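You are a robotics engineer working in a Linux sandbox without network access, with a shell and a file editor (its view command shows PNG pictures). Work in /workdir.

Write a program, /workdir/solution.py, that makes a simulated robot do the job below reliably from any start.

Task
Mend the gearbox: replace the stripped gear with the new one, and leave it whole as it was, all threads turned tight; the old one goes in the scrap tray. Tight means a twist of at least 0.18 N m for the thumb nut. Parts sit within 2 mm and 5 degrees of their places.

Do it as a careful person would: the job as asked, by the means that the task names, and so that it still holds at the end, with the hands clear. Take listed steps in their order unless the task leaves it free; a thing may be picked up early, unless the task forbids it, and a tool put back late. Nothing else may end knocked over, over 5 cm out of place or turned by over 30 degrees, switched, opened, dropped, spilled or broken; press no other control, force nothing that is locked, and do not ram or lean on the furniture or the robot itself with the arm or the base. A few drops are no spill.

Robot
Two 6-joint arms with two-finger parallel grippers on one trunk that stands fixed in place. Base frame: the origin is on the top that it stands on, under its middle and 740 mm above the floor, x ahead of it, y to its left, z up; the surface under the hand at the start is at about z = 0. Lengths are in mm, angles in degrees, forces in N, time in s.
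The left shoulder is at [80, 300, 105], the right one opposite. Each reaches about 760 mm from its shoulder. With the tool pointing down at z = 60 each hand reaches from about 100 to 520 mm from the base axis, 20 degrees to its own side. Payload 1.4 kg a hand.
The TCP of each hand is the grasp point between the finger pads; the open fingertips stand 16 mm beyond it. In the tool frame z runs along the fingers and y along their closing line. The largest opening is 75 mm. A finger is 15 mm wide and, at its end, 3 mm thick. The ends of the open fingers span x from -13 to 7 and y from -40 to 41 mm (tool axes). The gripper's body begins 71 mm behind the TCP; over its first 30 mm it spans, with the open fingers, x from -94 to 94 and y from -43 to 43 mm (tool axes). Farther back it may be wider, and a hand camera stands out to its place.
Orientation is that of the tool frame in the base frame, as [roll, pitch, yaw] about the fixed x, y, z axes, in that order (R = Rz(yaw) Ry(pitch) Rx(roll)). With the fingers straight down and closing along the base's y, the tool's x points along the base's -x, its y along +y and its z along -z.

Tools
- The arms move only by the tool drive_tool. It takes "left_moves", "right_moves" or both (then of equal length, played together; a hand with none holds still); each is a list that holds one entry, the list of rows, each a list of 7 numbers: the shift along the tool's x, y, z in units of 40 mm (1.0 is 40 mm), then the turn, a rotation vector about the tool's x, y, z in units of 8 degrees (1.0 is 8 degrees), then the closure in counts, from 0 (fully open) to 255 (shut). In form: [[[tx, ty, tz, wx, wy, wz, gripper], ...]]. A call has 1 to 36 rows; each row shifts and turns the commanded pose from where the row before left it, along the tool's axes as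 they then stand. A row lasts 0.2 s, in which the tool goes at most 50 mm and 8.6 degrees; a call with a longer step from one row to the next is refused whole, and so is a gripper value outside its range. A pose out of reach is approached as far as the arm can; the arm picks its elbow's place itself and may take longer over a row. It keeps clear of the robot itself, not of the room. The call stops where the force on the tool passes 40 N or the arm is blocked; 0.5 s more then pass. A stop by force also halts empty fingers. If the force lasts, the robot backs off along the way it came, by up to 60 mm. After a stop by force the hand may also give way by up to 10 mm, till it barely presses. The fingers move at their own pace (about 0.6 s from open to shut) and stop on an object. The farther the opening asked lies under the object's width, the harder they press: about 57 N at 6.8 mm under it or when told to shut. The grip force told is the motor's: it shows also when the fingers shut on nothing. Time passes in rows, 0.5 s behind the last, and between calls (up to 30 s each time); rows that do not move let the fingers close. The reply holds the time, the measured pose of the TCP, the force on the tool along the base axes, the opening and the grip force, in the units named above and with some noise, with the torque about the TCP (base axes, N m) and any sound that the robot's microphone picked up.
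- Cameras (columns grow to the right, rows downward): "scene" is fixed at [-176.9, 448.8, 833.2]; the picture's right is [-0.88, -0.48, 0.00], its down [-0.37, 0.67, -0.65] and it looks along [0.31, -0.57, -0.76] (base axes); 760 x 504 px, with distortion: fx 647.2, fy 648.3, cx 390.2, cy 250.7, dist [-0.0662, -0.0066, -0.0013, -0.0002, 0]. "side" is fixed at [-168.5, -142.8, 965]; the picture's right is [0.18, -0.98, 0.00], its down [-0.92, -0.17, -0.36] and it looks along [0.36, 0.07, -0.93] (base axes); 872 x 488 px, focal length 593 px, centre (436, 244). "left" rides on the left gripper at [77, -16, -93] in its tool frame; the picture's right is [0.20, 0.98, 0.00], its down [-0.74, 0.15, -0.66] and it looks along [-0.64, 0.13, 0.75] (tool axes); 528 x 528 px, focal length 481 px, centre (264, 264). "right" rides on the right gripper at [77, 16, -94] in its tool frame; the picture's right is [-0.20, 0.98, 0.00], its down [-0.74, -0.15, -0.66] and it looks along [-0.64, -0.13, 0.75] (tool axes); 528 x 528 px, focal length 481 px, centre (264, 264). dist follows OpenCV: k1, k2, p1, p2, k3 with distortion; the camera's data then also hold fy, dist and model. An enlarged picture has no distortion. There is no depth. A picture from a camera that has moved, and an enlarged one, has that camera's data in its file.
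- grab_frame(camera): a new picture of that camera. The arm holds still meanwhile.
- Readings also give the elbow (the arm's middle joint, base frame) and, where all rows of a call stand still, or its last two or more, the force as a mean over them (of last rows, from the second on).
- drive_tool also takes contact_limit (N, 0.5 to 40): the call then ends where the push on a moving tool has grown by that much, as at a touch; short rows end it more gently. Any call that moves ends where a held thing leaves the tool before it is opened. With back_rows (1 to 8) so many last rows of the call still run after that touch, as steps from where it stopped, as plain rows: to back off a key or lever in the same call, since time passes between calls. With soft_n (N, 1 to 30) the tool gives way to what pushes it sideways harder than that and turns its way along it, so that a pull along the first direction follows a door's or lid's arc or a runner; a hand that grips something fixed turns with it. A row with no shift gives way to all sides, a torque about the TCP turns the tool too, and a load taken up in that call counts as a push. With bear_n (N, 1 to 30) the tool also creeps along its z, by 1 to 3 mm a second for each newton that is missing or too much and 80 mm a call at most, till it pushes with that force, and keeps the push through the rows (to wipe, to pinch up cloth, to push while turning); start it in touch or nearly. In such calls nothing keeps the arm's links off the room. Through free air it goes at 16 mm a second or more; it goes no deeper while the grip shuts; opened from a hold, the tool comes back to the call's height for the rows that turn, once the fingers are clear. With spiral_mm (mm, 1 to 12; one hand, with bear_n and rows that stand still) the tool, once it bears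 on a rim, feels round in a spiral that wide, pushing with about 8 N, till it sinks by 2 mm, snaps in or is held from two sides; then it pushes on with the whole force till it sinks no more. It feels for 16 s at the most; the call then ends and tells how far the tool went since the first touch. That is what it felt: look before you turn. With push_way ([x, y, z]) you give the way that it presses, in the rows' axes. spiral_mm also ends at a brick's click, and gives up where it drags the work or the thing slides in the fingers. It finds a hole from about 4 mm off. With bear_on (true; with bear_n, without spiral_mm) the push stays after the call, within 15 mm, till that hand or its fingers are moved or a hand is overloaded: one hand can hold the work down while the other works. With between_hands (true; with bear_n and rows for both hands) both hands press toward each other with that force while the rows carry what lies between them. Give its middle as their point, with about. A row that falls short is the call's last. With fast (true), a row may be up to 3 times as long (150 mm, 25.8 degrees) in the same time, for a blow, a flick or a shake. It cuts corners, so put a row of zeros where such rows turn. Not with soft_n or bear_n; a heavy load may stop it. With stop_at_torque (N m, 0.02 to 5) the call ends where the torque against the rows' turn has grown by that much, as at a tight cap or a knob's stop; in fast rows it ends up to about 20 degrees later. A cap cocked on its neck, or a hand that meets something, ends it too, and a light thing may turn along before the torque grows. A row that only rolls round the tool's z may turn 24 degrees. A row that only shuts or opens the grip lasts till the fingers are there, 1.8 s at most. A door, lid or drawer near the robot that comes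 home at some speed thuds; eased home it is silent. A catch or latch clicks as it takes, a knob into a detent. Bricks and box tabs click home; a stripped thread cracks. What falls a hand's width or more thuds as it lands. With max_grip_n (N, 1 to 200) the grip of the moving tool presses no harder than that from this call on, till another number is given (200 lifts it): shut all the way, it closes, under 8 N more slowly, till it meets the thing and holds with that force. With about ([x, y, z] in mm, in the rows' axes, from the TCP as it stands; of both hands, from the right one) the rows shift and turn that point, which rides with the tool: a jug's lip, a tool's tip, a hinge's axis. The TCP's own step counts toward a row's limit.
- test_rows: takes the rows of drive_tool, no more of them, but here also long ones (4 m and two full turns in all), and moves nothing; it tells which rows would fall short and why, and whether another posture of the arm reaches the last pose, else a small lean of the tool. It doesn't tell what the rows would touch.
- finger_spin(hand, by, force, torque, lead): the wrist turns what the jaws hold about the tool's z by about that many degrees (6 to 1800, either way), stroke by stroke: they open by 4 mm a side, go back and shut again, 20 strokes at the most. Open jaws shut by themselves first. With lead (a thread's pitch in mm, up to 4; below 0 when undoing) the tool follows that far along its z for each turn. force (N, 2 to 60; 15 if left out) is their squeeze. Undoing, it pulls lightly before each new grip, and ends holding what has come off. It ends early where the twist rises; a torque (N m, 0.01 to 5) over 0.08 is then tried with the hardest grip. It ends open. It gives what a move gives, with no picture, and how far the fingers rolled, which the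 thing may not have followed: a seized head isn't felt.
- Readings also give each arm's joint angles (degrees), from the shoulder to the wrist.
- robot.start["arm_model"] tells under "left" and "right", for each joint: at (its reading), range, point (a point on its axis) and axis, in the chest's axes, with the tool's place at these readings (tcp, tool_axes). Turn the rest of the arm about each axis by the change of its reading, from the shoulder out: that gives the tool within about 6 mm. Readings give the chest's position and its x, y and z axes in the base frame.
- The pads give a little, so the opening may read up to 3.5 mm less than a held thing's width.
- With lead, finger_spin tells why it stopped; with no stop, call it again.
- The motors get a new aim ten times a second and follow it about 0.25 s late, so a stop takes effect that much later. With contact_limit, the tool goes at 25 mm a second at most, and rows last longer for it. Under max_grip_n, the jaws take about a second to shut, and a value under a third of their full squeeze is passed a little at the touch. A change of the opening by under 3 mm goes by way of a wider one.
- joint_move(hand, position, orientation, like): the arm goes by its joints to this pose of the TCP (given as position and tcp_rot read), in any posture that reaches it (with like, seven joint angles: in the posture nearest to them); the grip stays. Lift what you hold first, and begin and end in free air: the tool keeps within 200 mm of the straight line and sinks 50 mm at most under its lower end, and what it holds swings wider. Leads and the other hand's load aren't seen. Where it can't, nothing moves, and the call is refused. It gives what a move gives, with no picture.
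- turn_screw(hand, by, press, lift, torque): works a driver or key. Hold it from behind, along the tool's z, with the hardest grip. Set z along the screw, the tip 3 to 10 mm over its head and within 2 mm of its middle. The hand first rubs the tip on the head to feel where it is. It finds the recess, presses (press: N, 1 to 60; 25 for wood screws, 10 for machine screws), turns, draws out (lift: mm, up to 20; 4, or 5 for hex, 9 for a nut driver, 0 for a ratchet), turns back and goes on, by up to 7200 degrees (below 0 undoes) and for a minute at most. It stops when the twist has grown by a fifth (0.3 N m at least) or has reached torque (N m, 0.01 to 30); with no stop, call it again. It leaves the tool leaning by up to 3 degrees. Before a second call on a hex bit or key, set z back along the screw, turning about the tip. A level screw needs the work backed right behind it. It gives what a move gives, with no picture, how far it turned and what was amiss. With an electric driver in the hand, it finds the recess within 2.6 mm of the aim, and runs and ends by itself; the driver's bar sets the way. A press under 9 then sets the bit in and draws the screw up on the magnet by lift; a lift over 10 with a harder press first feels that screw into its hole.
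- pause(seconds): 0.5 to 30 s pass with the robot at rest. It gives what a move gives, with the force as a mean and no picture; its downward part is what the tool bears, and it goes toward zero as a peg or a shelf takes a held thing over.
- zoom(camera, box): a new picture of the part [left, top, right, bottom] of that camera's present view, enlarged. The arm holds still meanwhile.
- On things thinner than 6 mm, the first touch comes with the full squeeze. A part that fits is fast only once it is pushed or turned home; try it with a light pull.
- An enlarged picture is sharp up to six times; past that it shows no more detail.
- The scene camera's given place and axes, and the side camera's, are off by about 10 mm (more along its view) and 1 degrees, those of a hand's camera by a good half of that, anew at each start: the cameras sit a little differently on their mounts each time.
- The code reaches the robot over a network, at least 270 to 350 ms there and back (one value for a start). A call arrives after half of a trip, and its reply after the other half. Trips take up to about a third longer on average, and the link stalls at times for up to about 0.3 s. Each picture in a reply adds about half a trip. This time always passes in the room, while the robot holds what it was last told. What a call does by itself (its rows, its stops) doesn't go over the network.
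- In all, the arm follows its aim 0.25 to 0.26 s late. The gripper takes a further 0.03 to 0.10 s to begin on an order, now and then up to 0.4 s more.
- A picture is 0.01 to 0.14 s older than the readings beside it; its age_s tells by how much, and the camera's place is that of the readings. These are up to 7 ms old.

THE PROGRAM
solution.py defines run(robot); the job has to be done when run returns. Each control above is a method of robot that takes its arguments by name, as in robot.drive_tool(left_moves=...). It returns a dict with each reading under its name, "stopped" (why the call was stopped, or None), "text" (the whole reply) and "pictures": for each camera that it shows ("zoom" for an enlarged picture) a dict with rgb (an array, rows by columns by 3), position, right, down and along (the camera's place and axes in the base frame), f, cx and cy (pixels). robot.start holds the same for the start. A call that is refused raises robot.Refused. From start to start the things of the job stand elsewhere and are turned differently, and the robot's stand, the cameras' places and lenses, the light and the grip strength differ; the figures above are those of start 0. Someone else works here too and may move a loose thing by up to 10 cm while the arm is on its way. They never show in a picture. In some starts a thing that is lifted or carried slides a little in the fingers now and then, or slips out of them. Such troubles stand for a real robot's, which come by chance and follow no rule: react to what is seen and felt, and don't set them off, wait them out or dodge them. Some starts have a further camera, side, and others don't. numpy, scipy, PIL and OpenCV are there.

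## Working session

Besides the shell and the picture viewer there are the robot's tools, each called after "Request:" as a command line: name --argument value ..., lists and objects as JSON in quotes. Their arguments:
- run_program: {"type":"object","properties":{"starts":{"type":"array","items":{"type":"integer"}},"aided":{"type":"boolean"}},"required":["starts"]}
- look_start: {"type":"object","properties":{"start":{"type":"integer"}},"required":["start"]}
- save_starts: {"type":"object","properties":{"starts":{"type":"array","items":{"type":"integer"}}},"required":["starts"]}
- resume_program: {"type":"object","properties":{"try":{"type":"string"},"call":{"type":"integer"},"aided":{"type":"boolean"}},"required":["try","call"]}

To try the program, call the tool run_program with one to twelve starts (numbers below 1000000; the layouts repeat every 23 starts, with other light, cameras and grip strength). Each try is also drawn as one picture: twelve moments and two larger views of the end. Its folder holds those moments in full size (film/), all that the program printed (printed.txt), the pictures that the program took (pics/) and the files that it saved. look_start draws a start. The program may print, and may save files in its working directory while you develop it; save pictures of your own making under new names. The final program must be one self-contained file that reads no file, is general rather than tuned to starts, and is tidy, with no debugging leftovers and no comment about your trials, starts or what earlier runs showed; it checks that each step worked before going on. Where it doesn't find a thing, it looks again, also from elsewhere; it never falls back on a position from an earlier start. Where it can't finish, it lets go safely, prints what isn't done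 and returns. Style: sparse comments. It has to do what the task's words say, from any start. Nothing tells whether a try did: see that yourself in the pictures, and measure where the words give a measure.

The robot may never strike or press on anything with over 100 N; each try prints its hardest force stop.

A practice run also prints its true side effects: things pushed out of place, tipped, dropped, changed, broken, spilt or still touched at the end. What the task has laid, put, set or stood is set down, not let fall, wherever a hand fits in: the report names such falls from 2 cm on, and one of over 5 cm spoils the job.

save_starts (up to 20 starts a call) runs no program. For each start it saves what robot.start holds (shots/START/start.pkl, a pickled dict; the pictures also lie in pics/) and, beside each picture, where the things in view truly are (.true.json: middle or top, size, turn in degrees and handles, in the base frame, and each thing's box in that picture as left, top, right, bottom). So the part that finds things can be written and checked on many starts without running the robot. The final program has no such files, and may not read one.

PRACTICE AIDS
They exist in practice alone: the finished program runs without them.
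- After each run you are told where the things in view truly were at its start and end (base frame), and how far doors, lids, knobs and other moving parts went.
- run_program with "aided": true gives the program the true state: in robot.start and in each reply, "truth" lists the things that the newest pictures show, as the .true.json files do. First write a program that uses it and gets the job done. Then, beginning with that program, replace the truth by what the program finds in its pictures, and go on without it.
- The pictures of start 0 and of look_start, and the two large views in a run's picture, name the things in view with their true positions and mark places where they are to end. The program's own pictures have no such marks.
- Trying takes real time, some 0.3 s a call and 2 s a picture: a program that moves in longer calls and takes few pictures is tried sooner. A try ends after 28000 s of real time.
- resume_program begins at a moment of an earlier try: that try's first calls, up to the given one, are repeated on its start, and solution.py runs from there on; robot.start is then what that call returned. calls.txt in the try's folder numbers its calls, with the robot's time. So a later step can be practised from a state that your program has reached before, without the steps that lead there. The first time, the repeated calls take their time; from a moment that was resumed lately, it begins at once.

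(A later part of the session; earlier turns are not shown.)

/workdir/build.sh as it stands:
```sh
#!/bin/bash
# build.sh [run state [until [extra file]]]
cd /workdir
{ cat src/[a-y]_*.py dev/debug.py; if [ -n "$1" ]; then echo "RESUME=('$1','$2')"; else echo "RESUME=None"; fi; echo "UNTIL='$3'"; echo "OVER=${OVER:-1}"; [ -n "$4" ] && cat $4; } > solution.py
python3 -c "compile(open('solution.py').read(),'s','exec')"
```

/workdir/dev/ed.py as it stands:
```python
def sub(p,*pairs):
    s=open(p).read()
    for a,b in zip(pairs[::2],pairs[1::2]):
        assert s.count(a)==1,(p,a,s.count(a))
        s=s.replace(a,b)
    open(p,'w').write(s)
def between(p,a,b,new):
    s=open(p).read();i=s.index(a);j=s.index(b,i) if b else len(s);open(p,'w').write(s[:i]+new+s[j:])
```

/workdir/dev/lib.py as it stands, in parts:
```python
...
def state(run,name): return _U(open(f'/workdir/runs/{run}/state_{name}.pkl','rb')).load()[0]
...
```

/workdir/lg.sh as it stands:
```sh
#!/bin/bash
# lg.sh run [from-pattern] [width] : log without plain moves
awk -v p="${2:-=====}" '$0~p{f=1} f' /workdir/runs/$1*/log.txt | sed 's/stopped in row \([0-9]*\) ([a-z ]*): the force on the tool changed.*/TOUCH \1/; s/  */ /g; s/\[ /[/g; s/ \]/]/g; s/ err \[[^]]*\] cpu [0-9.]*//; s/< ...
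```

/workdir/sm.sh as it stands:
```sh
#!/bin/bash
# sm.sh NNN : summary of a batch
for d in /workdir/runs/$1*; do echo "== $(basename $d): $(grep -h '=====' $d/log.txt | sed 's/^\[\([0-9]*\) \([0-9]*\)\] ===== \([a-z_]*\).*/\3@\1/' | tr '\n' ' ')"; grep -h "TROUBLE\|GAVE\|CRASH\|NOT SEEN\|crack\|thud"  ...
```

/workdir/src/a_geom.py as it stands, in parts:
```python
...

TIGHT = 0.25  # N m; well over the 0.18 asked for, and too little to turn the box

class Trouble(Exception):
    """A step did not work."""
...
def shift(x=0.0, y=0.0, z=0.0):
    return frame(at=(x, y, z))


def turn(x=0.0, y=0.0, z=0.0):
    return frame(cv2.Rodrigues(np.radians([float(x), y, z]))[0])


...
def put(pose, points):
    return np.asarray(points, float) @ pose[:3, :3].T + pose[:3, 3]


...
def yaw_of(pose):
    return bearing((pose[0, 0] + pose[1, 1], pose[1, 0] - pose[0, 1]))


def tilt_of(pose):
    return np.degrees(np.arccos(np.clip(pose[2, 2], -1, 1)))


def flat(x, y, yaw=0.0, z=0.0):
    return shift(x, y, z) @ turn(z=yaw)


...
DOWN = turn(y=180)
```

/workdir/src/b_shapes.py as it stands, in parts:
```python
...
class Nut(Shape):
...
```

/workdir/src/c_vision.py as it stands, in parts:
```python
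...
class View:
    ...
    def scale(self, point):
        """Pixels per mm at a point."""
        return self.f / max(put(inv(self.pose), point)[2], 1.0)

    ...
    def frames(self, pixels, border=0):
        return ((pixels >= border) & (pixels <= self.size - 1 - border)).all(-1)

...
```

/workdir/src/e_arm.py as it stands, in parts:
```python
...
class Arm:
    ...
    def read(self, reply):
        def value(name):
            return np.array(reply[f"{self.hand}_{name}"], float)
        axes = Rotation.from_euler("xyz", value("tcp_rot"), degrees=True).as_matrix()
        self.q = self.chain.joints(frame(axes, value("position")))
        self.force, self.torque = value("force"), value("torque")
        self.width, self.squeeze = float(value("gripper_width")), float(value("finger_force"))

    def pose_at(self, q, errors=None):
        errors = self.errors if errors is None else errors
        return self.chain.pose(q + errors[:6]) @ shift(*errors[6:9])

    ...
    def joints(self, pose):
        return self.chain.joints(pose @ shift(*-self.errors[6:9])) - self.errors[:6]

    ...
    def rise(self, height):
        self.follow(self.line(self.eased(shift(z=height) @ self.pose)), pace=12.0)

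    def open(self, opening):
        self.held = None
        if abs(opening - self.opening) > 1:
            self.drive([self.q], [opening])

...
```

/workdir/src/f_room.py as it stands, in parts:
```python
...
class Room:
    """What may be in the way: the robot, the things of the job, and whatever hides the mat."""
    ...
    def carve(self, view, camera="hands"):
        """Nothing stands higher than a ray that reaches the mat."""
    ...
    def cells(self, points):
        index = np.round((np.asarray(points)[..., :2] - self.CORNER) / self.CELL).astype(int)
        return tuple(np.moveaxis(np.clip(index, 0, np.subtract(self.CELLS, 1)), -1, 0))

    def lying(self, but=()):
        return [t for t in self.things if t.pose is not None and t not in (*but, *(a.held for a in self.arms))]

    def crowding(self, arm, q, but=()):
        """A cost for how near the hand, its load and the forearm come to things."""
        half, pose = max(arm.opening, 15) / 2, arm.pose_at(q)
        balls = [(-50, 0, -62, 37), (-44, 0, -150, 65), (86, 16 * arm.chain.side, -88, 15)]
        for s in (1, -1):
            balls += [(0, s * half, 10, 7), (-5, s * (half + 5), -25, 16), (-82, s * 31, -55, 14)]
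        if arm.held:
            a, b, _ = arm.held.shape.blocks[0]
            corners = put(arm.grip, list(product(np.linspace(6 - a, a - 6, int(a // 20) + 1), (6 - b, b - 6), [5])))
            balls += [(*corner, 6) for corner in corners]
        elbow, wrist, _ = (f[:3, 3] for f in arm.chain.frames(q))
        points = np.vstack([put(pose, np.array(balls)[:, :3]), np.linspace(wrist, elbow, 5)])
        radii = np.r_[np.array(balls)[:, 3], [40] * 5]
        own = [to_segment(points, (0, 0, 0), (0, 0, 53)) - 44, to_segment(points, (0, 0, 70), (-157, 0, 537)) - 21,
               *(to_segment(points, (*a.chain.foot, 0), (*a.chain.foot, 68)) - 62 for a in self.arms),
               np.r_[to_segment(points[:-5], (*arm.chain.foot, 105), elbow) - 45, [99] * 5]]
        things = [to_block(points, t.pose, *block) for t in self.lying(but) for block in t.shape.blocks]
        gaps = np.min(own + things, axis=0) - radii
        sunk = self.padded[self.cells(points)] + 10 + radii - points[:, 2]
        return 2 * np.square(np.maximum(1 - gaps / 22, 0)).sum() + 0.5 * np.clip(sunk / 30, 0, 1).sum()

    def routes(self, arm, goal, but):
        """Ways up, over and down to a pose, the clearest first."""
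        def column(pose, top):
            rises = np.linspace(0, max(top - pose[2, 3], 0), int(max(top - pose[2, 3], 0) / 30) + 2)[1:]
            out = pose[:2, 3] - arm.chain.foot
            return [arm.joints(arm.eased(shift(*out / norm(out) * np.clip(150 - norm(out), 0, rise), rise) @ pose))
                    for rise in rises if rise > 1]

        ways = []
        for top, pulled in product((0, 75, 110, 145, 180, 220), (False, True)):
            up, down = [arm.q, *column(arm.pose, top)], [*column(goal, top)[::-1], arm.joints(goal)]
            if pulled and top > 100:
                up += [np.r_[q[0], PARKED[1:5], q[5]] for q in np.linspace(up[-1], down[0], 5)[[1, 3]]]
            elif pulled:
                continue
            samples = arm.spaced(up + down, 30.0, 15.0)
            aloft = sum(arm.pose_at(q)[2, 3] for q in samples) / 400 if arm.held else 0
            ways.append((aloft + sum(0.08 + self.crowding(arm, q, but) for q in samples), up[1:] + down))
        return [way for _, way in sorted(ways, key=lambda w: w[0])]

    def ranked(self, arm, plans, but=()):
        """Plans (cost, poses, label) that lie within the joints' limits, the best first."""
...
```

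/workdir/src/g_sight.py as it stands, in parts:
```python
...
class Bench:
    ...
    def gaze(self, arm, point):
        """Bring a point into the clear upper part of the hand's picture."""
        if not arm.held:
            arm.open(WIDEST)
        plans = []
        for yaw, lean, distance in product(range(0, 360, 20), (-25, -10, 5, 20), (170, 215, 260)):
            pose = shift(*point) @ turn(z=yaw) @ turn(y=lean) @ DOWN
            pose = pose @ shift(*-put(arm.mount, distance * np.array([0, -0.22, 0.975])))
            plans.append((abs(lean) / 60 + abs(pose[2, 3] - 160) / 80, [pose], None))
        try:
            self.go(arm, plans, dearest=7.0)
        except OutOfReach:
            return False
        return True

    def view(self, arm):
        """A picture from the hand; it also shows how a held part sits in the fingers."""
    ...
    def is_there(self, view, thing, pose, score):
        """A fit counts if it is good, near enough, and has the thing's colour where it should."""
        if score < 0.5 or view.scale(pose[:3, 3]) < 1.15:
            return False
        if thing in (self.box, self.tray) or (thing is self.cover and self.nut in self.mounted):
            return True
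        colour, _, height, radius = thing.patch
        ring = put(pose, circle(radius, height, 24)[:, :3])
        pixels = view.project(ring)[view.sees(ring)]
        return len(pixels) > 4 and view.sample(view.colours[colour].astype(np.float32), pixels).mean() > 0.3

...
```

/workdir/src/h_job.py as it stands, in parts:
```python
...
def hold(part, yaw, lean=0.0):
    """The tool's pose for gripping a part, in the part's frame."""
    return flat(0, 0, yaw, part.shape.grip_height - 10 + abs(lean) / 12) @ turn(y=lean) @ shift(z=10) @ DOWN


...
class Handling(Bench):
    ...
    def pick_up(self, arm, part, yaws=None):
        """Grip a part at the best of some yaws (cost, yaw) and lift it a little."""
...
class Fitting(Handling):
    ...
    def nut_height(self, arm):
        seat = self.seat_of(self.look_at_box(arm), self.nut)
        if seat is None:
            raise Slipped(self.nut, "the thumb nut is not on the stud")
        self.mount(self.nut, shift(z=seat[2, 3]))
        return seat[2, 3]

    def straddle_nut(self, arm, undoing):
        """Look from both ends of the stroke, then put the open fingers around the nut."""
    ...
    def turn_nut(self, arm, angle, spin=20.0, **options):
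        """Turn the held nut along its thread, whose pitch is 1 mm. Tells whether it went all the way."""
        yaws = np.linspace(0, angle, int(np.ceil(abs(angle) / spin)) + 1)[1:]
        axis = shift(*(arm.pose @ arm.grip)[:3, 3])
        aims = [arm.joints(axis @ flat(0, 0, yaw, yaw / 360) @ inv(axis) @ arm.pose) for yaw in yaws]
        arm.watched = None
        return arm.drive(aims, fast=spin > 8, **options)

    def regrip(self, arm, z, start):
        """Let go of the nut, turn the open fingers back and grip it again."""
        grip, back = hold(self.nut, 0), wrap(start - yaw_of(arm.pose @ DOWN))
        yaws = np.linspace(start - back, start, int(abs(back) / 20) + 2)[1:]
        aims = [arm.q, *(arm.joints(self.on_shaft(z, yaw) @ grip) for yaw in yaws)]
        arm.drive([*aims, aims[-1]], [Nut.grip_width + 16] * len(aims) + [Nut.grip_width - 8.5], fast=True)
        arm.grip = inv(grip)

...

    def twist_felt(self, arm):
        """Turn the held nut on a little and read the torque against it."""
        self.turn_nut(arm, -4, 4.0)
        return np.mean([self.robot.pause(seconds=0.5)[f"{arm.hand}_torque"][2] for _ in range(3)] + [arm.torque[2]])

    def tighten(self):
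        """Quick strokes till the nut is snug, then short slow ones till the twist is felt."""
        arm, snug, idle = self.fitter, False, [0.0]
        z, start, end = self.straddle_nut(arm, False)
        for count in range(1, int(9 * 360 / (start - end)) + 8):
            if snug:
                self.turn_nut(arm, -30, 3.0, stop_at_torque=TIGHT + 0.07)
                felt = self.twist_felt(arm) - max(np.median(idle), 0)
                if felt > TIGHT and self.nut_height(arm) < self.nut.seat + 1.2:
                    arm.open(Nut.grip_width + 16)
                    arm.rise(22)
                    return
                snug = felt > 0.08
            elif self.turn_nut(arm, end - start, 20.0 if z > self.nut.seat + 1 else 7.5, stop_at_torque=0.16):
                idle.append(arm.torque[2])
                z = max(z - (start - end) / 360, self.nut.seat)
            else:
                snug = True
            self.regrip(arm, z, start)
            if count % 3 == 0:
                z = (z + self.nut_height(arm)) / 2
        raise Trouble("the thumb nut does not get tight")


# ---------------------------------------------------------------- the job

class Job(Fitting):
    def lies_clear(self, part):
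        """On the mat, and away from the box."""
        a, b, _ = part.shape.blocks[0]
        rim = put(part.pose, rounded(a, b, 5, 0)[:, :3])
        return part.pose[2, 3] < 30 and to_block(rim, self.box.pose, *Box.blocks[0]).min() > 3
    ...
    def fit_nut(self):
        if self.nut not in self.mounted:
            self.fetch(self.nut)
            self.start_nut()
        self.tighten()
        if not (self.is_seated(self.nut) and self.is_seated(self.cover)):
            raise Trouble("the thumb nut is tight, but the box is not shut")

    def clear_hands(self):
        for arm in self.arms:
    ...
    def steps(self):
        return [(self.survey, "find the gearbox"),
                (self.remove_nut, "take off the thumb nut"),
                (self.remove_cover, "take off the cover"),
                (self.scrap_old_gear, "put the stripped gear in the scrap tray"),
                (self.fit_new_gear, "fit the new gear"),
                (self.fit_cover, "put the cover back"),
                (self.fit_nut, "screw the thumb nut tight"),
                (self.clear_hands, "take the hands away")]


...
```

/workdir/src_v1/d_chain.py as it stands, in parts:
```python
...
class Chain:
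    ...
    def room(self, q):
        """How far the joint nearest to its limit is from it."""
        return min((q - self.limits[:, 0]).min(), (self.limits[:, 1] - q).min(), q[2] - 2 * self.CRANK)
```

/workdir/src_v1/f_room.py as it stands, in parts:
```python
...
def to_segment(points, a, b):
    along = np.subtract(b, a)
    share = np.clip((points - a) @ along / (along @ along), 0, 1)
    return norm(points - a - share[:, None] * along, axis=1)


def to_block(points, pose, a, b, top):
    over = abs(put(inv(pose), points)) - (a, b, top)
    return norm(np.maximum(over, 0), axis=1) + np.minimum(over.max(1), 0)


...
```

```bash
cd /workdir && cat > /tmp/e.py <<'E'
exec(open('dev/ed.py').read())
between('src/f_room.py','    def crowding','    def routes','''    def to_robot(self, points):
        """Distances from the trunk, the mast and the arms' feet, less what the robot keeps clear."""
        gaps = [to_segment(points, (0, 0, 0), (0, 0, 45)) - 49, to_segment(points, (0, 0, 59), (-174, 0, 537)) - 28]
        for foot in (arm.chain.foot for arm in self.arms):
            gaps += [to_segment(points, (*foot, 0), (*foot, top)) - radius for top, radius in ((103, 63), (48, 73))]
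            gaps += [to_block(points, shift(*foot), 23, 95, 59) - 10]
        return gaps

    def crowding(self, arm, q, but=()):
        """A cost for how near the hand, its load and the forearm come to things."""
        half, pose = max(arm.opening, 15) / 2, arm.pose_at(q)
        balls = [(-65, 0, -63, 30), (-44, 0, -164, 81), (88, 20 * arm.chain.side, -86, 9)]
        for s in (1, -1):
            balls += [(1, s * half, 9, 7), (-12, s * half, -29, 20), (-82, s * 37, -53, 13), (-8, s * 31, -62, 18)]
        if arm.held:
            a, b, _ = arm.held.shape.blocks[0]
            corners = put(arm.grip, list(product(np.linspace(6 - a, a - 6, int(a // 20) + 1), (6 - b, b - 6), [5])))
            balls += [(*corner, 6) for corner in corners]
        elbow, wrist, _ = (f[:3, 3] for f in arm.chain.frames(q))
        points = np.vstack([put(pose, np.array(balls)[:, :3]), np.linspace(wrist, elbow, 5)])
        radii = np.r_[np.array(balls)[:, 3], [40] * 5]
        upper_arm = np.r_[to_segment(points[:-5], (*arm.chain.foot, 105), elbow) - 40, [99] * 5]
        things = [to_block(points, t.pose, *block) for t in self.lying(but) for block in t.shape.blocks]
        gaps = np.min([*self.to_robot(points), upper_arm, *things], axis=0) - radii
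        sunk = self.padded[self.cells(points)] + 10 + radii - points[:, 2]
        return (1.5 * np.square(np.maximum(1 - gaps / 22, 0)).sum() + max(6 - gaps.min(), 0) / 2
                + 0.5 * np.clip(sunk / 30, 0, 1).sum())

''')
sub('src/g_sight.py','''        for yaw, lean, distance in product(range(0, 360, 20), (-25, -10, 5, 20), (170, 215, 260)):
            pose = shift(*point) @ turn(z=yaw) @ turn(y=lean) @ DOWN
            pose = pose @ shift(*-put(arm.mount, distance * np.array([0, -0.22, 0.975])))
            plans.append((abs(lean) / 60 + abs(pose[2, 3] - 160) / 80, [pose], None))
''','''        rays = np.array([(0, -0.22, 0.98), (0, -0.36, 0.93), (-0.28, -0.3, 0.91), (0.28, -0.3, 0.91)])
        for yaw, lean, distance, ray in product(range(0, 360, 20), (-25, -10, 5, 20), (170, 215, 260), rays):
            pose = shift(*point) @ turn(z=yaw) @ turn(y=lean) @ DOWN @ shift(*-put(arm.mount, distance * ray))
            plans.append((abs(lean) / 60 + abs(pose[2, 3] - 160) / 80 + 3 * norm(ray - rays[0]), [pose], None))
''',
'''        """A fit counts if it is good, near enough, and has the thing's colour where it should."""
        if score < 0.5 or view.scale(pose[:3, 3]) < 1.15:
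''','''        """A fit counts if it is good, near enough, and has the thing's colour where it should."""
        if score < (0.5 if tilt_of(pose) < 11 else 0.7) or view.scale(pose[:3, 3]) < 1.15:
''')
E
python3 /tmp/e.py; cat > /tmp/t.py <<'E'
exec(open('dev/lib.py').read())
j=state('019_start22','fit_new_gear')
for k, v in Room(j.arms, j.room.things).__dict__.items(): j.room.__dict__.setdefault(k, v)
j.room.carve(j.overviews[-1][1],j.overviews[-1][0])
arm=j.arms[1];print(arm.errors);arm.open=lambda o:setattr(arm,'opening',o)
class Stop(Exception):pass
def go(arm,plans,but=(),dearest=0):
    t=time.time();r=j.room.ranked(arm,plans,but)
    for c,p,l in r[:3]: print('  ',len(r),round(c,1),arm.joints(p[-1]).round(),p[-1][:3,3].round(),round(tilt_of(p[-1]@DOWN)),round(time.time()-t,1))
    raise Stop
j.go=go
for xy in((-24,-279),(25,-89),(3,-175)):
    j.new.pose=flat(*xy);print(xy)
    with suppress(Stop): j.gaze(arm,np.r_[xy,9])
    with suppress(Stop): j.pick_up(arm,j.new)
E
python3 /tmp/t.py
```

```text
[   0.15    0.28   -0.4    -1.63    1.03    2.53    0.12    0.81   -0.11  154.53  -99.78 -119.49]
(-24, -279)
   176 2.3 [144. -27. 129.  84.  87.  22.] [ -33. -264.  112.] 5 0.2
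   176 2.7 [ 95. -21. 136.  79.  73.  51.] [ -29. -204.   91.] 20 0.2
   176 2.8 [110. -14. 131.  78.  74.  46.] [ -54. -211.   91.] 20 0.2
   224 14.9 [149. -21. 147.  63.  86.  17.] [ -27. -275.   26.] 8 0.3
   224 15.3 [153. -31. 150.  63.  89.  20.] [ -27. -276.   26.] 0 0.3
   224 16.1 [147. -11. 143.  65.  84.  14.] [ -28. -274.   26.] 16 0.3
(25, -89)
   484 0.7 [102. -27. 123.  76.  89.   0.] [  26. -154.  132.] 10 0.3
   484 0.7 [ 96. -27. 123.  77.  85. -26.] [  48. -150.  132.] 10 0.3
   484 0.7 [111. -21. 119.  77.  97.  49.] [ -16. -140.  132.] 10 0.3
   348 1.1 [ 111.  -13.  139.   55.   89. -112.] [ 25. -89.  26.] 0 0.4
   348 1.8 [ 111.  -11.  138.   55.   89. -101.] [ 25. -89.  26.] 0 0.4
   348 2.4 [ 117.  -14.  142.   52.   97. -105.] [ 24. -90.  27.] 8 0.4
(3, -175)
   405 1.0 [103. -22. 128.  79.  86.  40.] [  -9. -183.  103.] 5 0.3
   405 1.0 [127. -22. 128.  79.  92. -36.] [  13. -185.  103.] 5 0.3
   405 1.1 [112. -18. 126.  79.  88.  10.] [  -1. -189.  103.] 5 0.3
   357 0.1 [127. -20. 144.  58.  89. -46.] [   3. -175.   26.] 0 0.4
   357 0.3 [129. -22. 145.  58.  89. -54.] [   3. -175.   26.] 0 0.4
   357 0.6 [130. -23. 146.  59.  89. -62.] [   3. -175.   26.] 0 0.4
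```

```bash
cd /workdir && ./build.sh 018_start4 fit_nut
```

```text
(no output)
```

Request:
resume_program --try "018_start4" --call 190

```text
start 4: the program ran to its end; ended at 516 s after 134 calls; force stops 0; side effects: none; picture: runs/023_start4/film.png
truly, at the start (base frame, mm): wrist gearbox middle [265.0, -46.0, 46.0], turned -71.0 degrees; steel pinion middle [253.0, -12.0, 56.0], turned -56.0 degrees; output gear middle [279.0, -89.0, 56.0], turned -62.0 degrees; new gear middle [180.0, -217.0, 10.0], turned 105.0 degrees; clear cover middle [265.0, -46.0, 76.0], turned -71.0 degrees; thumb nut middle [265.0, -46.0, 93.0], turned -71.0 degrees; stripped gear middle [265.0, -46.0, 56.0], turned -71.0 degrees; scrap tray top [210.0, 180.0, 4.0], turned -90.0 degrees; lid middle [525.0, 240.0, 153.0], turned -80.0 degrees; leaflet middle [500.0, -134.0, 133.0], turned -94.0 degrees; penetrating oil can middle [525.0, 240.0, 81.0], turned -80.0 degrees; spacer sleeve middle [260.0, 290.0, 15.0], turned -80.0 degrees; scrap tray middle [210.0, 180.0, 15.0], turned -90.0 degrees; parts bin middle [525.0, -510.0, 63.0], turned -90.0 degrees
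truly, at the end (base frame, mm): wrist gearbox middle [264.0, -46.0, 46.0], turned -72.0 degrees; steel pinion middle [253.0, -12.0, 56.0], turned -57.0 degrees; output gear middle [278.0, -89.0, 56.0], turned -63.0 degrees; new gear middle [264.0, -46.0, 56.0], turned 109.0 degrees; clear cover middle [264.0, -46.0, 76.0], turned -72.0 degrees; thumb nut middle [264.0, -46.0, 93.0], turned -73.0 degrees; stripped gear middle [206.0, 181.0, 14.0], turned -132.0 degrees; scrap tray top [210.0, 180.0, 4.0], turned -90.0 degrees; spacer sleeve middle [260.0, 290.0, 15.0], turned -80.0 degrees; scrap tray middle [210.0, 180.0, 15.0], turned -90.0 degrees; parts bin middle [525.0, -510.0, 63.0], turned -90.0 degrees; lid middle [525.0, 240.0, 153.0], turned -80.0 degrees; penetrating oil can middle [525.0, 240.0, 81.0], turned -80.0 degrees; leaflet middle [500.0, -134.0, 133.0], turned -94.0 degrees
```

```bash
cd /workdir; ./sm.sh 023 20; ./lg.sh 023_start4 "=====" 190 | grep "turn_nut\|seat\|TWIST\|twist" | sed 's/<tighten[^ ]*//; s/<fit_nut[^ ]*//' | tail -42
```

```text
== 023_start4: fit_nut@190 clear_hands@321 end@324 
   T0.195 T0.188 T0.243 T0.213 T0.225 T0.248 T0.265 T0.325 
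[246 376] seat thumb nut [0.3 0.2 86.6 -0.2 0. -0.] 0.83
[247 379] r turn_nut 8 fast=True stop_at_torque=0.16 p [269.5 -51.1 105.3] F [2.5 3.5 -0.1] Tz 0.03 w 29.9 39.9
[249 385] r turn_nut 8 fast=True stop_at_torque=0.16 p [267.7 -48.8 105.7] F [0.6 0.9 0.1] Tz 0.0 w 30.4 40.4
[251 391] r turn_nut 8 fast=True stop_at_torque=0.16 p [268.1 -48.8 104.1] F [0. 0.5 -0.6] Tz 0.0 w 30.5 50.1
[253 394] seat thumb nut [0.3 0.3 85.8 -0.4 0.2 -0.] 0.83
[254 398] r turn_nut 8 fast=True stop_at_torque=0.16 p [269.2 -49.8 105.7] F [-0.2 1.5 -0.2] Tz 0.09 w 30.9 50.1
[256 404] r turn_nut 8 fast=True stop_at_torque=0.16 p [268.3 -49.8 103.4] F [0.7 0.8 2.4] Tz 0.07 w 30.5 50.4
[258 412] r turn_nut 20 fast=False stop_at_torque=0.16 p [268.5 -49.6 103.5] F [0.2 -1.1 0.9] Tz -0.03 w 30.2 41.1
[260 416] seat thumb nut [0.3 0.3 84.3 -0.2 0.1 -0.] 0.82
[261 422] r turn_nut 20 fast=False stop_at_torque=0.16 p [268.1 -49.9 103.8] F [-1.1 -0.5 0.] Tz 0.03 w 30.1 40.1
[263 429] r turn_nut 20 fast=False stop_at_torque=0.16 p [267.6 -48.9 103.] F [0.8 0.2 1.6] Tz 0.03 w 30.2 40.6
[265 435] r turn_nut 20 fast=False stop_at_torque=0.16 p [265.9 -47. 103.5] F [-0.9 0.2 -0.3] Tz 0.04 w 30.3 40.3 stopped in row 6 (right hand): the torque grew by th
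[267 437] seat thumb nut [0.2 0.1 83.7 -0.4 0.2 -0.] 0.83
[268 442] r turn_nut 10 fast=False stop_at_torque=0.32 p [265.1 -51. 104.] F [0.4 -0.1 1.1] Tz -0.09 w 30.0 39.7 stopped in row 7 (right hand): the torque grew by the
[269 443] r turn_nut<twist_felt 1 fast=False p [265.6 -51.2 103.9] F [-2.2 -1.3 -0.2] Tz 0.23 w 30.0 40.0
[272 447] TWIST 0.195
[274 450] r turn_nut 10 fast=False stop_at_torque=0.32 p [265.1 -50. 102.6] F [1.5 2.4 3.2] Tz -0.09 w 30.7 50.8 stopped in row 3 (right hand): the torque grew by the
[275 451] r turn_nut<twist_felt 1 fast=False p [265.5 -50.2 102.5] F [-0.9 -1. 0.9] Tz 0.28 w 30.7 51.0
[278 455] TWIST 0.188
[280 459] r turn_nut 10 fast=False stop_at_torque=0.32 p [264.5 -48.5 103.2] F [0.2 -0.8 0.9] Tz -0.02 w 30.8 50.6 stopped in row 3 (right hand): the torque grew by t
[281 460] r turn_nut<twist_felt 1 fast=False p [265.5 -49. 103.1] F [-2.7 -3.4 -0.5] Tz 0.4 w 30.7 50.8
[284 464] TWIST 0.243
[286 466] seat thumb nut [0.3 0.2 83.6 -0.4 0.1 -0.] 0.86
[287 468] r turn_nut 10 fast=False stop_at_torque=0.32 p [264.3 -48.4 103.1] F [1.4 1. 0.2] Tz -0.04 w 30.9 50.7 stopped in row 3 (right hand): the torque grew by the
[288 469] r turn_nut<twist_felt 1 fast=False p [265.2 -49. 102.9] F [0.6 -1.4 0.8] Tz 0.25 w 30.9 50.4
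[291 473] TWIST 0.213
[293 476] r turn_nut 10 fast=False stop_at_torque=0.32 p [264.9 -48.1 102.7] F [0.1 0.8 0.2] Tz -0.04 w 30.8 50.2 stopped in row 3 (right hand): the torque grew by th
[294 477] r turn_nut<twist_felt 1 fast=False p [265.4 -48.8 102.4] F [0.6 -0.2 0.2] Tz 0.28 w 30.8 50.6
[297 481] TWIST 0.225
[299 485] r turn_nut 10 fast=False stop_at_torque=0.32 p [264.8 -48.6 103.] F [0. 0.8 2.] Tz -0.09 w 30.7 50.6 stopped in row 3 (right hand): the torque grew by the a
[300 486] r turn_nut<twist_felt 1 fast=False p [265.6 -48.9 102.7] F [-1.2 -1.5 0.1] Tz 0.32 w 30.7 49.8
[303 490] TWIST 0.248
[305 492] seat thumb nut [0.2 0.2 83.5 -0.3 0.1 -0.] 0.86
[306 493] r turn_nut 10 fast=False stop_at_torque=0.32 p [265. -48.6 103.3] F [-0.6 1.8 1.] Tz -0.06 w 30.4 40.5 stopped in row 3 (right hand): the torque grew by the
[307 494] r turn_nut<twist_felt 1 fast=False p [265.8 -48.7 102.9] F [-2.1 -0.4 0.] Tz 0.33 w 30.4 40.7
[310 498] TWIST 0.265
[312 501] r turn_nut 10 fast=False stop_at_torque=0.32 p [264.8 -49.3 103.] F [-1.8 -1.8 1.1] Tz 0.0 w 30.1 40.0 stopped in row 3 (right hand): the torque grew by the
[313 502] r turn_nut<twist_felt 1 fast=False p [265.6 -49.3 102.9] F [-2.4 -2.1 -0.7] Tz 0.48 w 30.1 40.5
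[316 506] TWIST 0.325
[317 506] seat thumb nut [0.2 0.2 83.4 -0.2 0. -0.] 0.87
[320 509] seat thumb nut [0.2 0. 83.4 -0.4 0.2 -0.] 0.88
[321 509] seat cover [-0.1 0.1 67.6 0.1 -0.2 0.] 0.88
```

```bash
cd /workdir && ./lg.sh 023_start4 "^.264 " 150 | grep -v "look\|grip \|seat" | sed 's/<tighten[^ ]*//; s/<fit_nut[^ ]*//' | head -18; ./lg.sh 023_start4 "=====" 150 | grep -v "look\|grip \|seat\|settle" | sed 's/<fit_nut[^ ]*//' | head -24; grep -rl "thumb nut" runs/*/*.txt | grep -v log.txt | head
```

```text
[264 433] r regrip 10 fast=True p [263.2 -47.8 103.9] F [0.6 0. 0.2] Tz 0.01 w 30.3 40.2
[265 435] r turn_nut 20 fast=False stop_at_torque=0.16 p [265.9 -47. 103.5] F [-0.9 0.2 -0.3] Tz 0.04 w 30.3 40.3 stopped in r
[266 437] r regrip 4 fast=True p [263.6 -50.4 103.9] F [0.4 -2.7 -0.9] Tz -0.06 w 30.4 40.7
[268 442] r turn_nut 10 fast=False stop_at_torque=0.32 p [265.1 -51. 104.] F [0.4 -0.1 1.1] Tz -0.09 w 30.0 39.7 stopped in ro
[269 443] r turn_nut<twist_felt 1 fast=False p [265.6 -51.2 103.9] F [-2.2 -1.3 -0.2] Tz 0.23 w 30.0 40.0
[270 444] r tighten 0 seconds=0.5 p [265.6 -51.1 103.9] F [-2.4 -1. -0.7] Tz 0.22 w 30.0 39.8
[271 445] r tighten 0 seconds=0.5 p [265.6 -51.1 103.9] F [-2.2 0.4 0.1] Tz 0.15 w 30.0 39.8
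[272 447] r tighten 0 seconds=0.5 p [265.6 -51.1 103.9] F [-2. -0.8 -0.5] Tz 0.18 w 30.0 39.6
[272 447] TWIST 0.195
[273 449] r regrip 3 fast=True p [263.9 -49.3 102.9] F [2.7 0.5 2.2] Tz -0.14 w 30.7 50.2
[274 450] r turn_nut 10 fast=False stop_at_torque=0.32 p [265.1 -50. 102.6] F [1.5 2.4 3.2] Tz -0.09 w 30.7 50.8 stopped in ro
[275 451] r turn_nut<twist_felt 1 fast=False p [265.5 -50.2 102.5] F [-0.9 -1. 0.9] Tz 0.28 w 30.7 51.0
[276 453] r tighten 0 seconds=0.5 p [265.5 -50.2 102.5] F [-0.4 -0.3 0.3] Tz 0.17 w 30.7 50.1
[277 454] r tighten 0 seconds=0.5 p [265.5 -50.2 102.5] F [-0.2 -0.8 0.3] Tz 0.12 w 30.7 50.8
[278 455] r tighten 0 seconds=0.5 p [265.4 -50.2 102.5] F [0.2 -0.6 -0.3] Tz 0.18 w 30.7 50.2
[278 455] TWIST 0.188
[279 457] r regrip 3 fast=True p [263.9 -47.7 103.2] F [1. -0.6 1.] Tz -0.11 w 30.8 50.5
[280 459] r turn_nut 10 fast=False stop_at_torque=0.32 p [264.5 -48.5 103.2] F [0.2 -0.8 0.9] Tz -0.02 w 30.8 50.6 stopped in 
[190 0] ===== fit_nut call 190 real 244
[191 288] r open<pick_up<fetch 1 p [265.4 -48.6 117.2] F [0. -0.9 0.3] Tz -0.01 w 52.2 0.0
[191 288] ranked r 351 [0.3 0.3 0.3 0.3] [19. 2. 119. 60. 90. 2.] cpu 0.4
[194 292] r approach<go<pick_up 9 p [272.3 -225.1 49.8] F [-0.4 0.3 0.4] Tz -0.02 w 52.2 0.1
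[199 297] r shut<pick_up<fetch 2 p [264. -231.1 19.9] F [0. 0.1 0.] Tz 0.01 w 30.4 40.8
[200 298] r pick_up<fetch 2 p [269.5 -229.7 41.6] F [-1.5 0.2 -1.5] Tz 0.0 w 30.4 39.7
[201 298] ranked r 39 [0.3 0.3 0.3 0.3] [48. 20. 80. 80. 89. 21.] cpu 0.1
[204 302] r approach<go<go_to_box 9 p [265.1 -49.1 128.8] F [-0.5 -2.4 -0.8] Tz 0.0 w 30.4 40.3
[212 313] r feel<start_nut 8 contact_limit=3.0 p [265.4 -51.7 110.5] F [-1.3 -1.9 -1.5] Tz -0.05 w 30.4 40.9 TOUCH 7
[213 316] r turn_nut<start_nut 15 fast=False bear_n=3 p [265.6 -48.3 110.] F [0.9 0.1 1.2] Tz 0.06 w 30.4 40.2
[214 318] r feel<comes_off<start_nut 6 contact_limit=5.0 p [266. -48.6 110.2] F [-1.1 0.8 -0.1] Tz 0.01 w 30.2 40.2 TOUCH 4
[215 319] r feel<comes_off<start_nut 6 contact_limit=7.0 p [265.9 -48.5 110.2] F [-0.5 0.4 -0.4] Tz -0.02 w 30.2 40.3 TOUCH 2
[216 320] r open<start_nut 1 p [265.8 -48.4 110.2] F [0.1 0. -0.3] Tz 0.01 w 48.2 0.0
[217 322] r rise<start_nut 2 p [266.2 -48.3 130.1] F [-0.7 -0.8 -0.6] Tz 0.02 w 48.2 0.1
[217 322] ranked r 42 [0.3 0.3 0.3 0.3] [46. 22. 79. 81. 89. 30.] cpu 0.1
[220 324] r approach<go<go_to_box 2 p [266. -48.6 127.6] F [-0.6 -0.8 -1.] Tz -0.03 w 48.2 0.1
[222 327] r straddle_nut<tighten 10 p [268. -48.1 126.1] F [0.5 0.6 0.4] Tz 0.0 w 48.2 0.1
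[224 331] r straddle_nut<tighten 10 p [265.3 -47.5 126.5] F [-0.5 -0.5 -0.4] Tz -0.03 w 48.2 0.0
[226 334] r straddle_nut<tighten 10 p [264.5 -50.1 127.5] F [1.1 -0.1 0.] Tz 0.06 w 48.2 0.1
[232 340] r shut<straddle_nut<tighten 2 p [264.7 -48.8 108.9] F [-0.9 -0.1 0.1] Tz 0.0 w 30.0 40.3
[233 342] r turn_nut<tighten 8 fast=True stop_at_torque=0.16 p [268.4 -49.6 106.9] F [0.4 -0.8 2.4] Tz 0.05 w 30.0 40.7
[234 345] r regrip<tighten 10 fast=True p [264.2 -49.9 107.7] F [-0.1 -3.5 0.3] Tz -0.02 w 30.0 40.3
[235 348] r turn_nut<tighten 8 fast=True stop_at_torque=0.16 p [268.5 -48.9 106.5] F [1.5 1.4 0.7] Tz 0.05 w 30.0 40.8
[236 351] r regrip<tighten 10 fast=True p [264. -49.5 108.5] F [1.2 2.7 2.1] Tz -0.05 w 30.7 45.7
runs/003_start19/printed.txt
runs/004_start9/printed.txt
runs/007_start9/printed.txt
runs/008_start9/printed.txt
runs/009_start9/printed.txt
```

View /workdir/runs/023_start4/film.png

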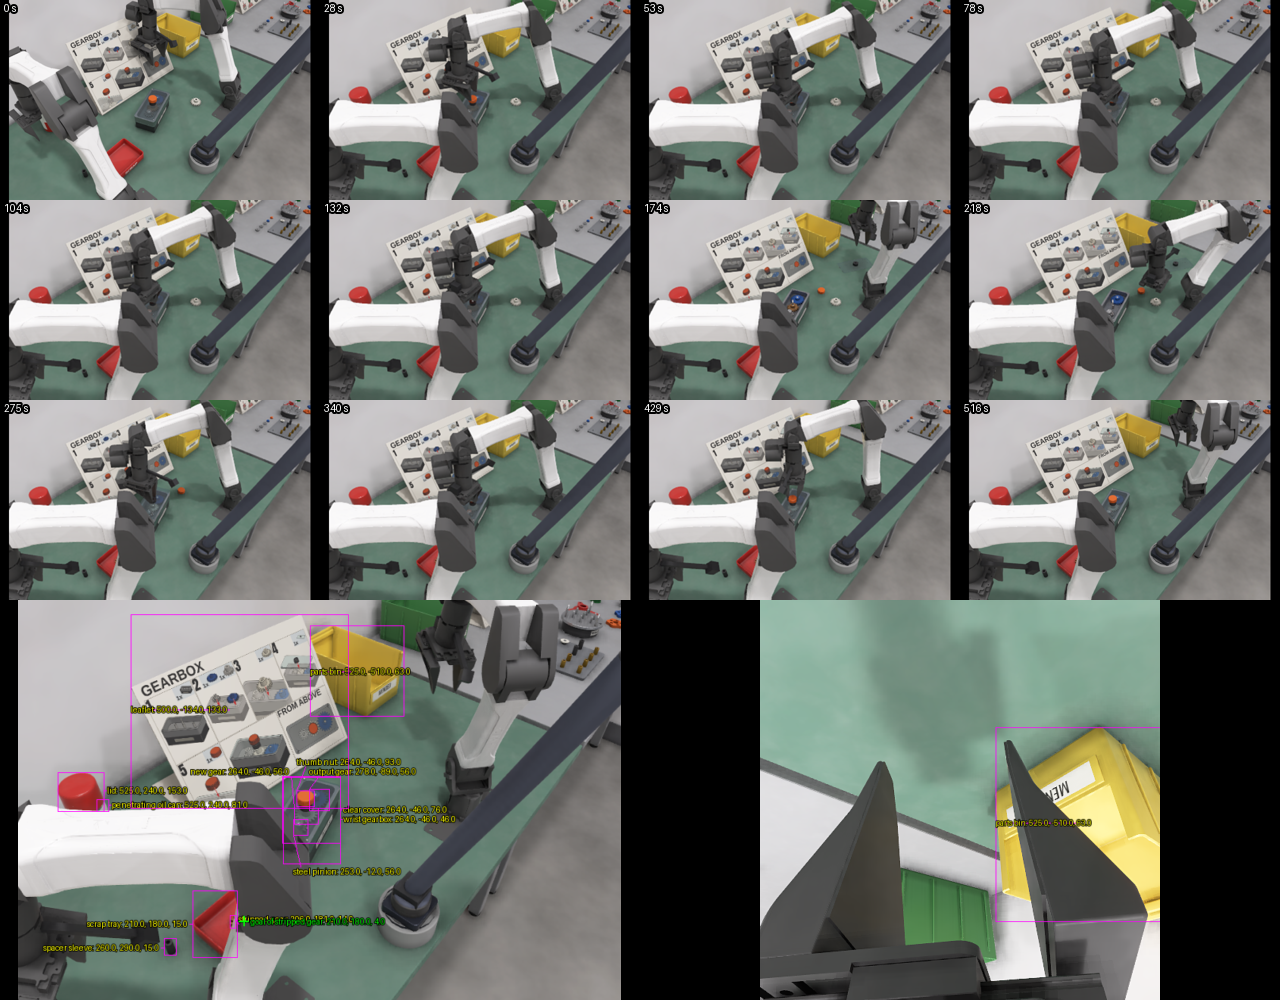

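```bash
cd /workdir && sed -n '1,2p;264,268p' runs/023_start4/calls.txt | cut -c1-100; cat > dev/x5.py <<'E'
def exp(job, robot):
    arm = job.fitter; out = open('o.txt', 'w')
    arm.read(robot.pause(seconds=0.5)); arm.opening = 23.5; arm.grip = inv(hold(job.nut, 0))
    def rep(tag):
        t0 = arm.torque[2]; T = [robot.pause(seconds=s)['right_torque'][2] for s in (0.5, 0.5, 2, 2)]
        tr = {t['name']: t for t in robot.grab_frame(camera='right')['truth']}
        key = [k for k in tr['thumb nut'] if k in ('yaw', 'turn')][0]
        print(tag, t0, T, 'nut', tr['thumb nut'][key], 'box', tr['wrist gearbox'][key], 'hand', round(yaw_of(arm.pose @ DOWN), 1), file=out, flush=True)
    rep('start')
    for a in (3, 3, 4, 4, 5, 5, 5, 6, 6, 7, 7, 8, 8, 9, -2, -3, -4, -5, -6, -6, -6, -6, -6, -6, -6, -6):
        job.turn_nut(arm, -a, 4.0); rep(a)
E
./build.sh 018_start4 fit_nut "" dev/x5.py
```

```text
1 2.8 s drive_tool
2 3.1 s grab_frame
264 432.6 s drive_tool
265 435.0 s drive_tool
266 437.0 s drive_tool
267 437.3 s grab_frame
268 441.7 s drive_tool
```

Request:
resume_program --try "023_start4" --call 266 --aided true

```text
start 4: the program ran to its end; ended at 701 s after 162 calls; force stops 0; side effects: drive knob is still touched; picture: runs/024_start4/film.png
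truly, at the start (base frame, mm): wrist gearbox middle [265.0, -46.0, 46.0], turned -71.0 degrees; steel pinion middle [253.0, -12.0, 56.0], turned -56.0 degrees; output gear middle [279.0, -89.0, 56.0], turned -62.0 degrees; new gear middle [180.0, -217.0, 10.0], turned 105.0 degrees; clear cover middle [265.0, -46.0, 76.0], turned -71.0 degrees; thumb nut middle [265.0, -46.0, 93.0], turned -71.0 degrees; stripped gear middle [265.0, -46.0, 56.0], turned -71.0 degrees; scrap tray top [210.0, 180.0, 4.0], turned -90.0 degrees; lid middle [525.0, 240.0, 153.0], turned -80.0 degrees; leaflet middle [500.0, -134.0, 133.0], turned -94.0 degrees; penetrating oil can middle [525.0, 240.0, 81.0], turned -80.0 degrees; spacer sleeve middle [260.0, 290.0, 15.0], turned -80.0 degrees; scrap tray middle [210.0, 180.0, 15.0], turned -90.0 degrees; parts bin middle [525.0, -510.0, 63.0], turned -90.0 degrees
truly, at the end (base frame, mm): wrist gearbox middle [264.0, -46.0, 46.0], turned -72.0 degrees; steel pinion middle [253.0, -12.0, 56.0], turned -57.0 degrees; output gear middle [278.0, -89.0, 56.0], turned -63.0 degrees; new gear middle [264.0, -46.0, 56.0], turned 109.0 degrees; clear cover middle [264.0, -46.0, 76.0], turned -72.0 degrees; thumb nut middle [264.0, -46.0, 93.0], turned -35.0 degrees; stripped gear middle [206.0, 181.0, 14.0], turned -132.0 degrees; scrap tray top [210.0, 180.0, 4.0], turned -90.0 degrees; spacer sleeve middle [260.0, 290.0, 15.0], turned -80.0 degrees; leaflet middle [500.0, -134.0, 133.0], turned -94.0 degrees; scrap tray middle [210.0, 180.0, 15.0], turned -90.0 degrees; lid middle [525.0, 240.0, 153.0], turned -80.0 degrees; penetrating oil can middle [525.0, 240.0, 81.0], turned -80.0 degrees
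```

```bash
cd /workdir; cat runs/024*/o.txt
```

```text
start -0.03 [-0.08, -0.01, -0.06, -0.08] nut -44.0 box -71.0 hand 94.8
3 0.13 [0.12, 0.13, 0.06, 0.04] nut -44.0 box -71.0 hand 93.8
3 0.14 [0.1, 0.04, 0.1, 0.11] nut -46.0 box -71.0 hand 90.8
4 0.17 [0.13, 0.13, 0.11, 0.1] nut -50.0 box -71.0 hand 87.2
4 0.22 [0.18, 0.19, 0.12, 0.08] nut -54.0 box -71.0 hand 83.4
5 0.3 [0.2, 0.14, 0.11, 0.12] nut -58.0 box -71.0 hand 78.5
5 0.33 [0.22, 0.21, 0.15, 0.14] nut -62.0 box -71.0 hand 74.0
5 0.33 [0.31, 0.25, 0.17, 0.13] nut -67.0 box -71.0 hand 69.1
6 0.47 [0.36, 0.37, 0.23, 0.19] nut -72.0 box -71.0 hand 63.7
6 0.57 [0.45, 0.41, 0.35, 0.21] nut -77.0 box -72.0 hand 58.1
7 0.66 [0.53, 0.48, 0.35, 0.3] nut -83.0 box -72.0 hand 51.5
7 0.68 [0.61, 0.54, 0.41, 0.35] nut -88.0 box -72.0 hand 45.4
8 0.84 [0.66, 0.6, 0.45, 0.36] nut -91.0 box -72.0 hand 37.4
8 0.6 [0.48, 0.43, 0.35, 0.35] nut -93.0 box -72.0 hand 28.6
9 0.41 [0.33, 0.27, 0.25, 0.22] nut -94.0 box -72.0 hand 18.3
-2 -0.04 [-0.04, 0.03, -0.01, -0.08] nut -94.0 box -72.0 hand 17.7
-3 -0.36 [-0.26, -0.25, -0.19, -0.18] nut -92.0 box -72.0 hand 17.9
-4 -0.72 [-0.51, -0.43, -0.37, -0.18] nut -89.0 box -72.0 hand 20.3
-5 -0.59 [-0.48, -0.46, -0.26, -0.18] nut -84.0 box -72.0 hand 25.9
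-6 -0.52 [-0.4, -0.38, -0.19, -0.14] nut -78.0 box -72.0 hand 32.1
-6 -0.42 [-0.36, -0.26, -0.19, -0.18] nut -72.0 box -72.0 hand 38.4
-6 -0.35 [-0.28, -0.2, -0.13, -0.09] nut -66.0 box -72.0 hand 45.0
-6 -0.35 [-0.22, -0.16, -0.12, -0.08] nut -60.0 box -72.0 hand 51.5
-6 -0.24 [-0.15, -0.13, -0.08, -0.07] nut -54.0 box -72.0 hand 57.6
-6 -0.14 [-0.09, -0.08, -0.06, -0.04] nut -47.0 box -72.0 hand 64.2
-6 -0.08 [-0.13, -0.09, -0.08, -0.08] nut -41.0 box -72.0 hand 70.2
-6 -0.07 [-0.07, -0.02, -0.03, -0.03] nut -35.0 box -72.0 hand 76.7
```

```bash
cd /workdir && cat > /tmp/e.py <<'E'
exec(open('dev/ed.py').read())
sub('src/a_geom.py','TIGHT = 0.25  # N m; well over the 0.18 asked for, and too little to turn the box','TIGHT = 0.21  # N m; the 0.18 asked for, and a margin for the noise in the readings')
between('src/h_job.py','    def twist_felt','\n\n# ---------------------------------------------------------------- the job','''    def twist_felt(self, arm):
        """Turn the held nut on a little and read the torque that stays against it."""
        self.turn_nut(arm, -6, 6.0)
        return np.mean([arm.torque[2], *(self.robot.pause(seconds=0.5)[f"{arm.hand}_torque"][2] for _ in range(2))])

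    def draw_tight(self, arm, idle):
        """Nudge the nut on till it twice resists with the twist asked for. Tells whether it did."""
        last = 0.0
        for count in range(10):
            felt = self.twist_felt(arm) - idle
            if min(felt, last) > TIGHT or felt > 1.7 * TIGHT:
                return True
            if count and max(felt, last) < 0.05:
                break
            last = felt
        return False

    def tighten(self):
        arm, idle = self.fitter, [0.03]
        z, start, end = self.straddle_nut(arm, False)
        for count in range(1, int(9 * 360 / (start - end)) + 8):
            free = self.turn_nut(arm, end - start, 20.0 if z > self.nut.seat + 1 else 7.5, stop_at_torque=0.16)
            if free:
                idle.append(arm.torque[2])
                z = max(z - (start - end) / 360, self.nut.seat)
            self.regrip(arm, z, start)
            if count % 3 == 0 or not free:
                z = (z + self.nut_height(arm)) / 2
            if not free and z < self.nut.seat + 1.5:
                if self.draw_tight(arm, max(np.median(idle), 0)):
                    arm.open(Nut.grip_width + 16)
                    arm.rise(22)
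                    return
                self.regrip(arm, z, start)
        raise Trouble("the thumb nut does not get tight")
''')
sub('src/h_job.py','''        self.tighten()
        if not (self.is_seated''','''        self.tighten()

    def check_box(self):
        self.gaze(self.fitter, put(self.box.pose, (0, 0, self.nut.seat)))
        if not (self.is_seated''','''                (self.clear_hands,''','''                (self.check_box, "make sure that the box is shut"),
                (self.clear_hands,''')
E
python3 /tmp/e.py; ./build.sh
```

```text
(no output)
```

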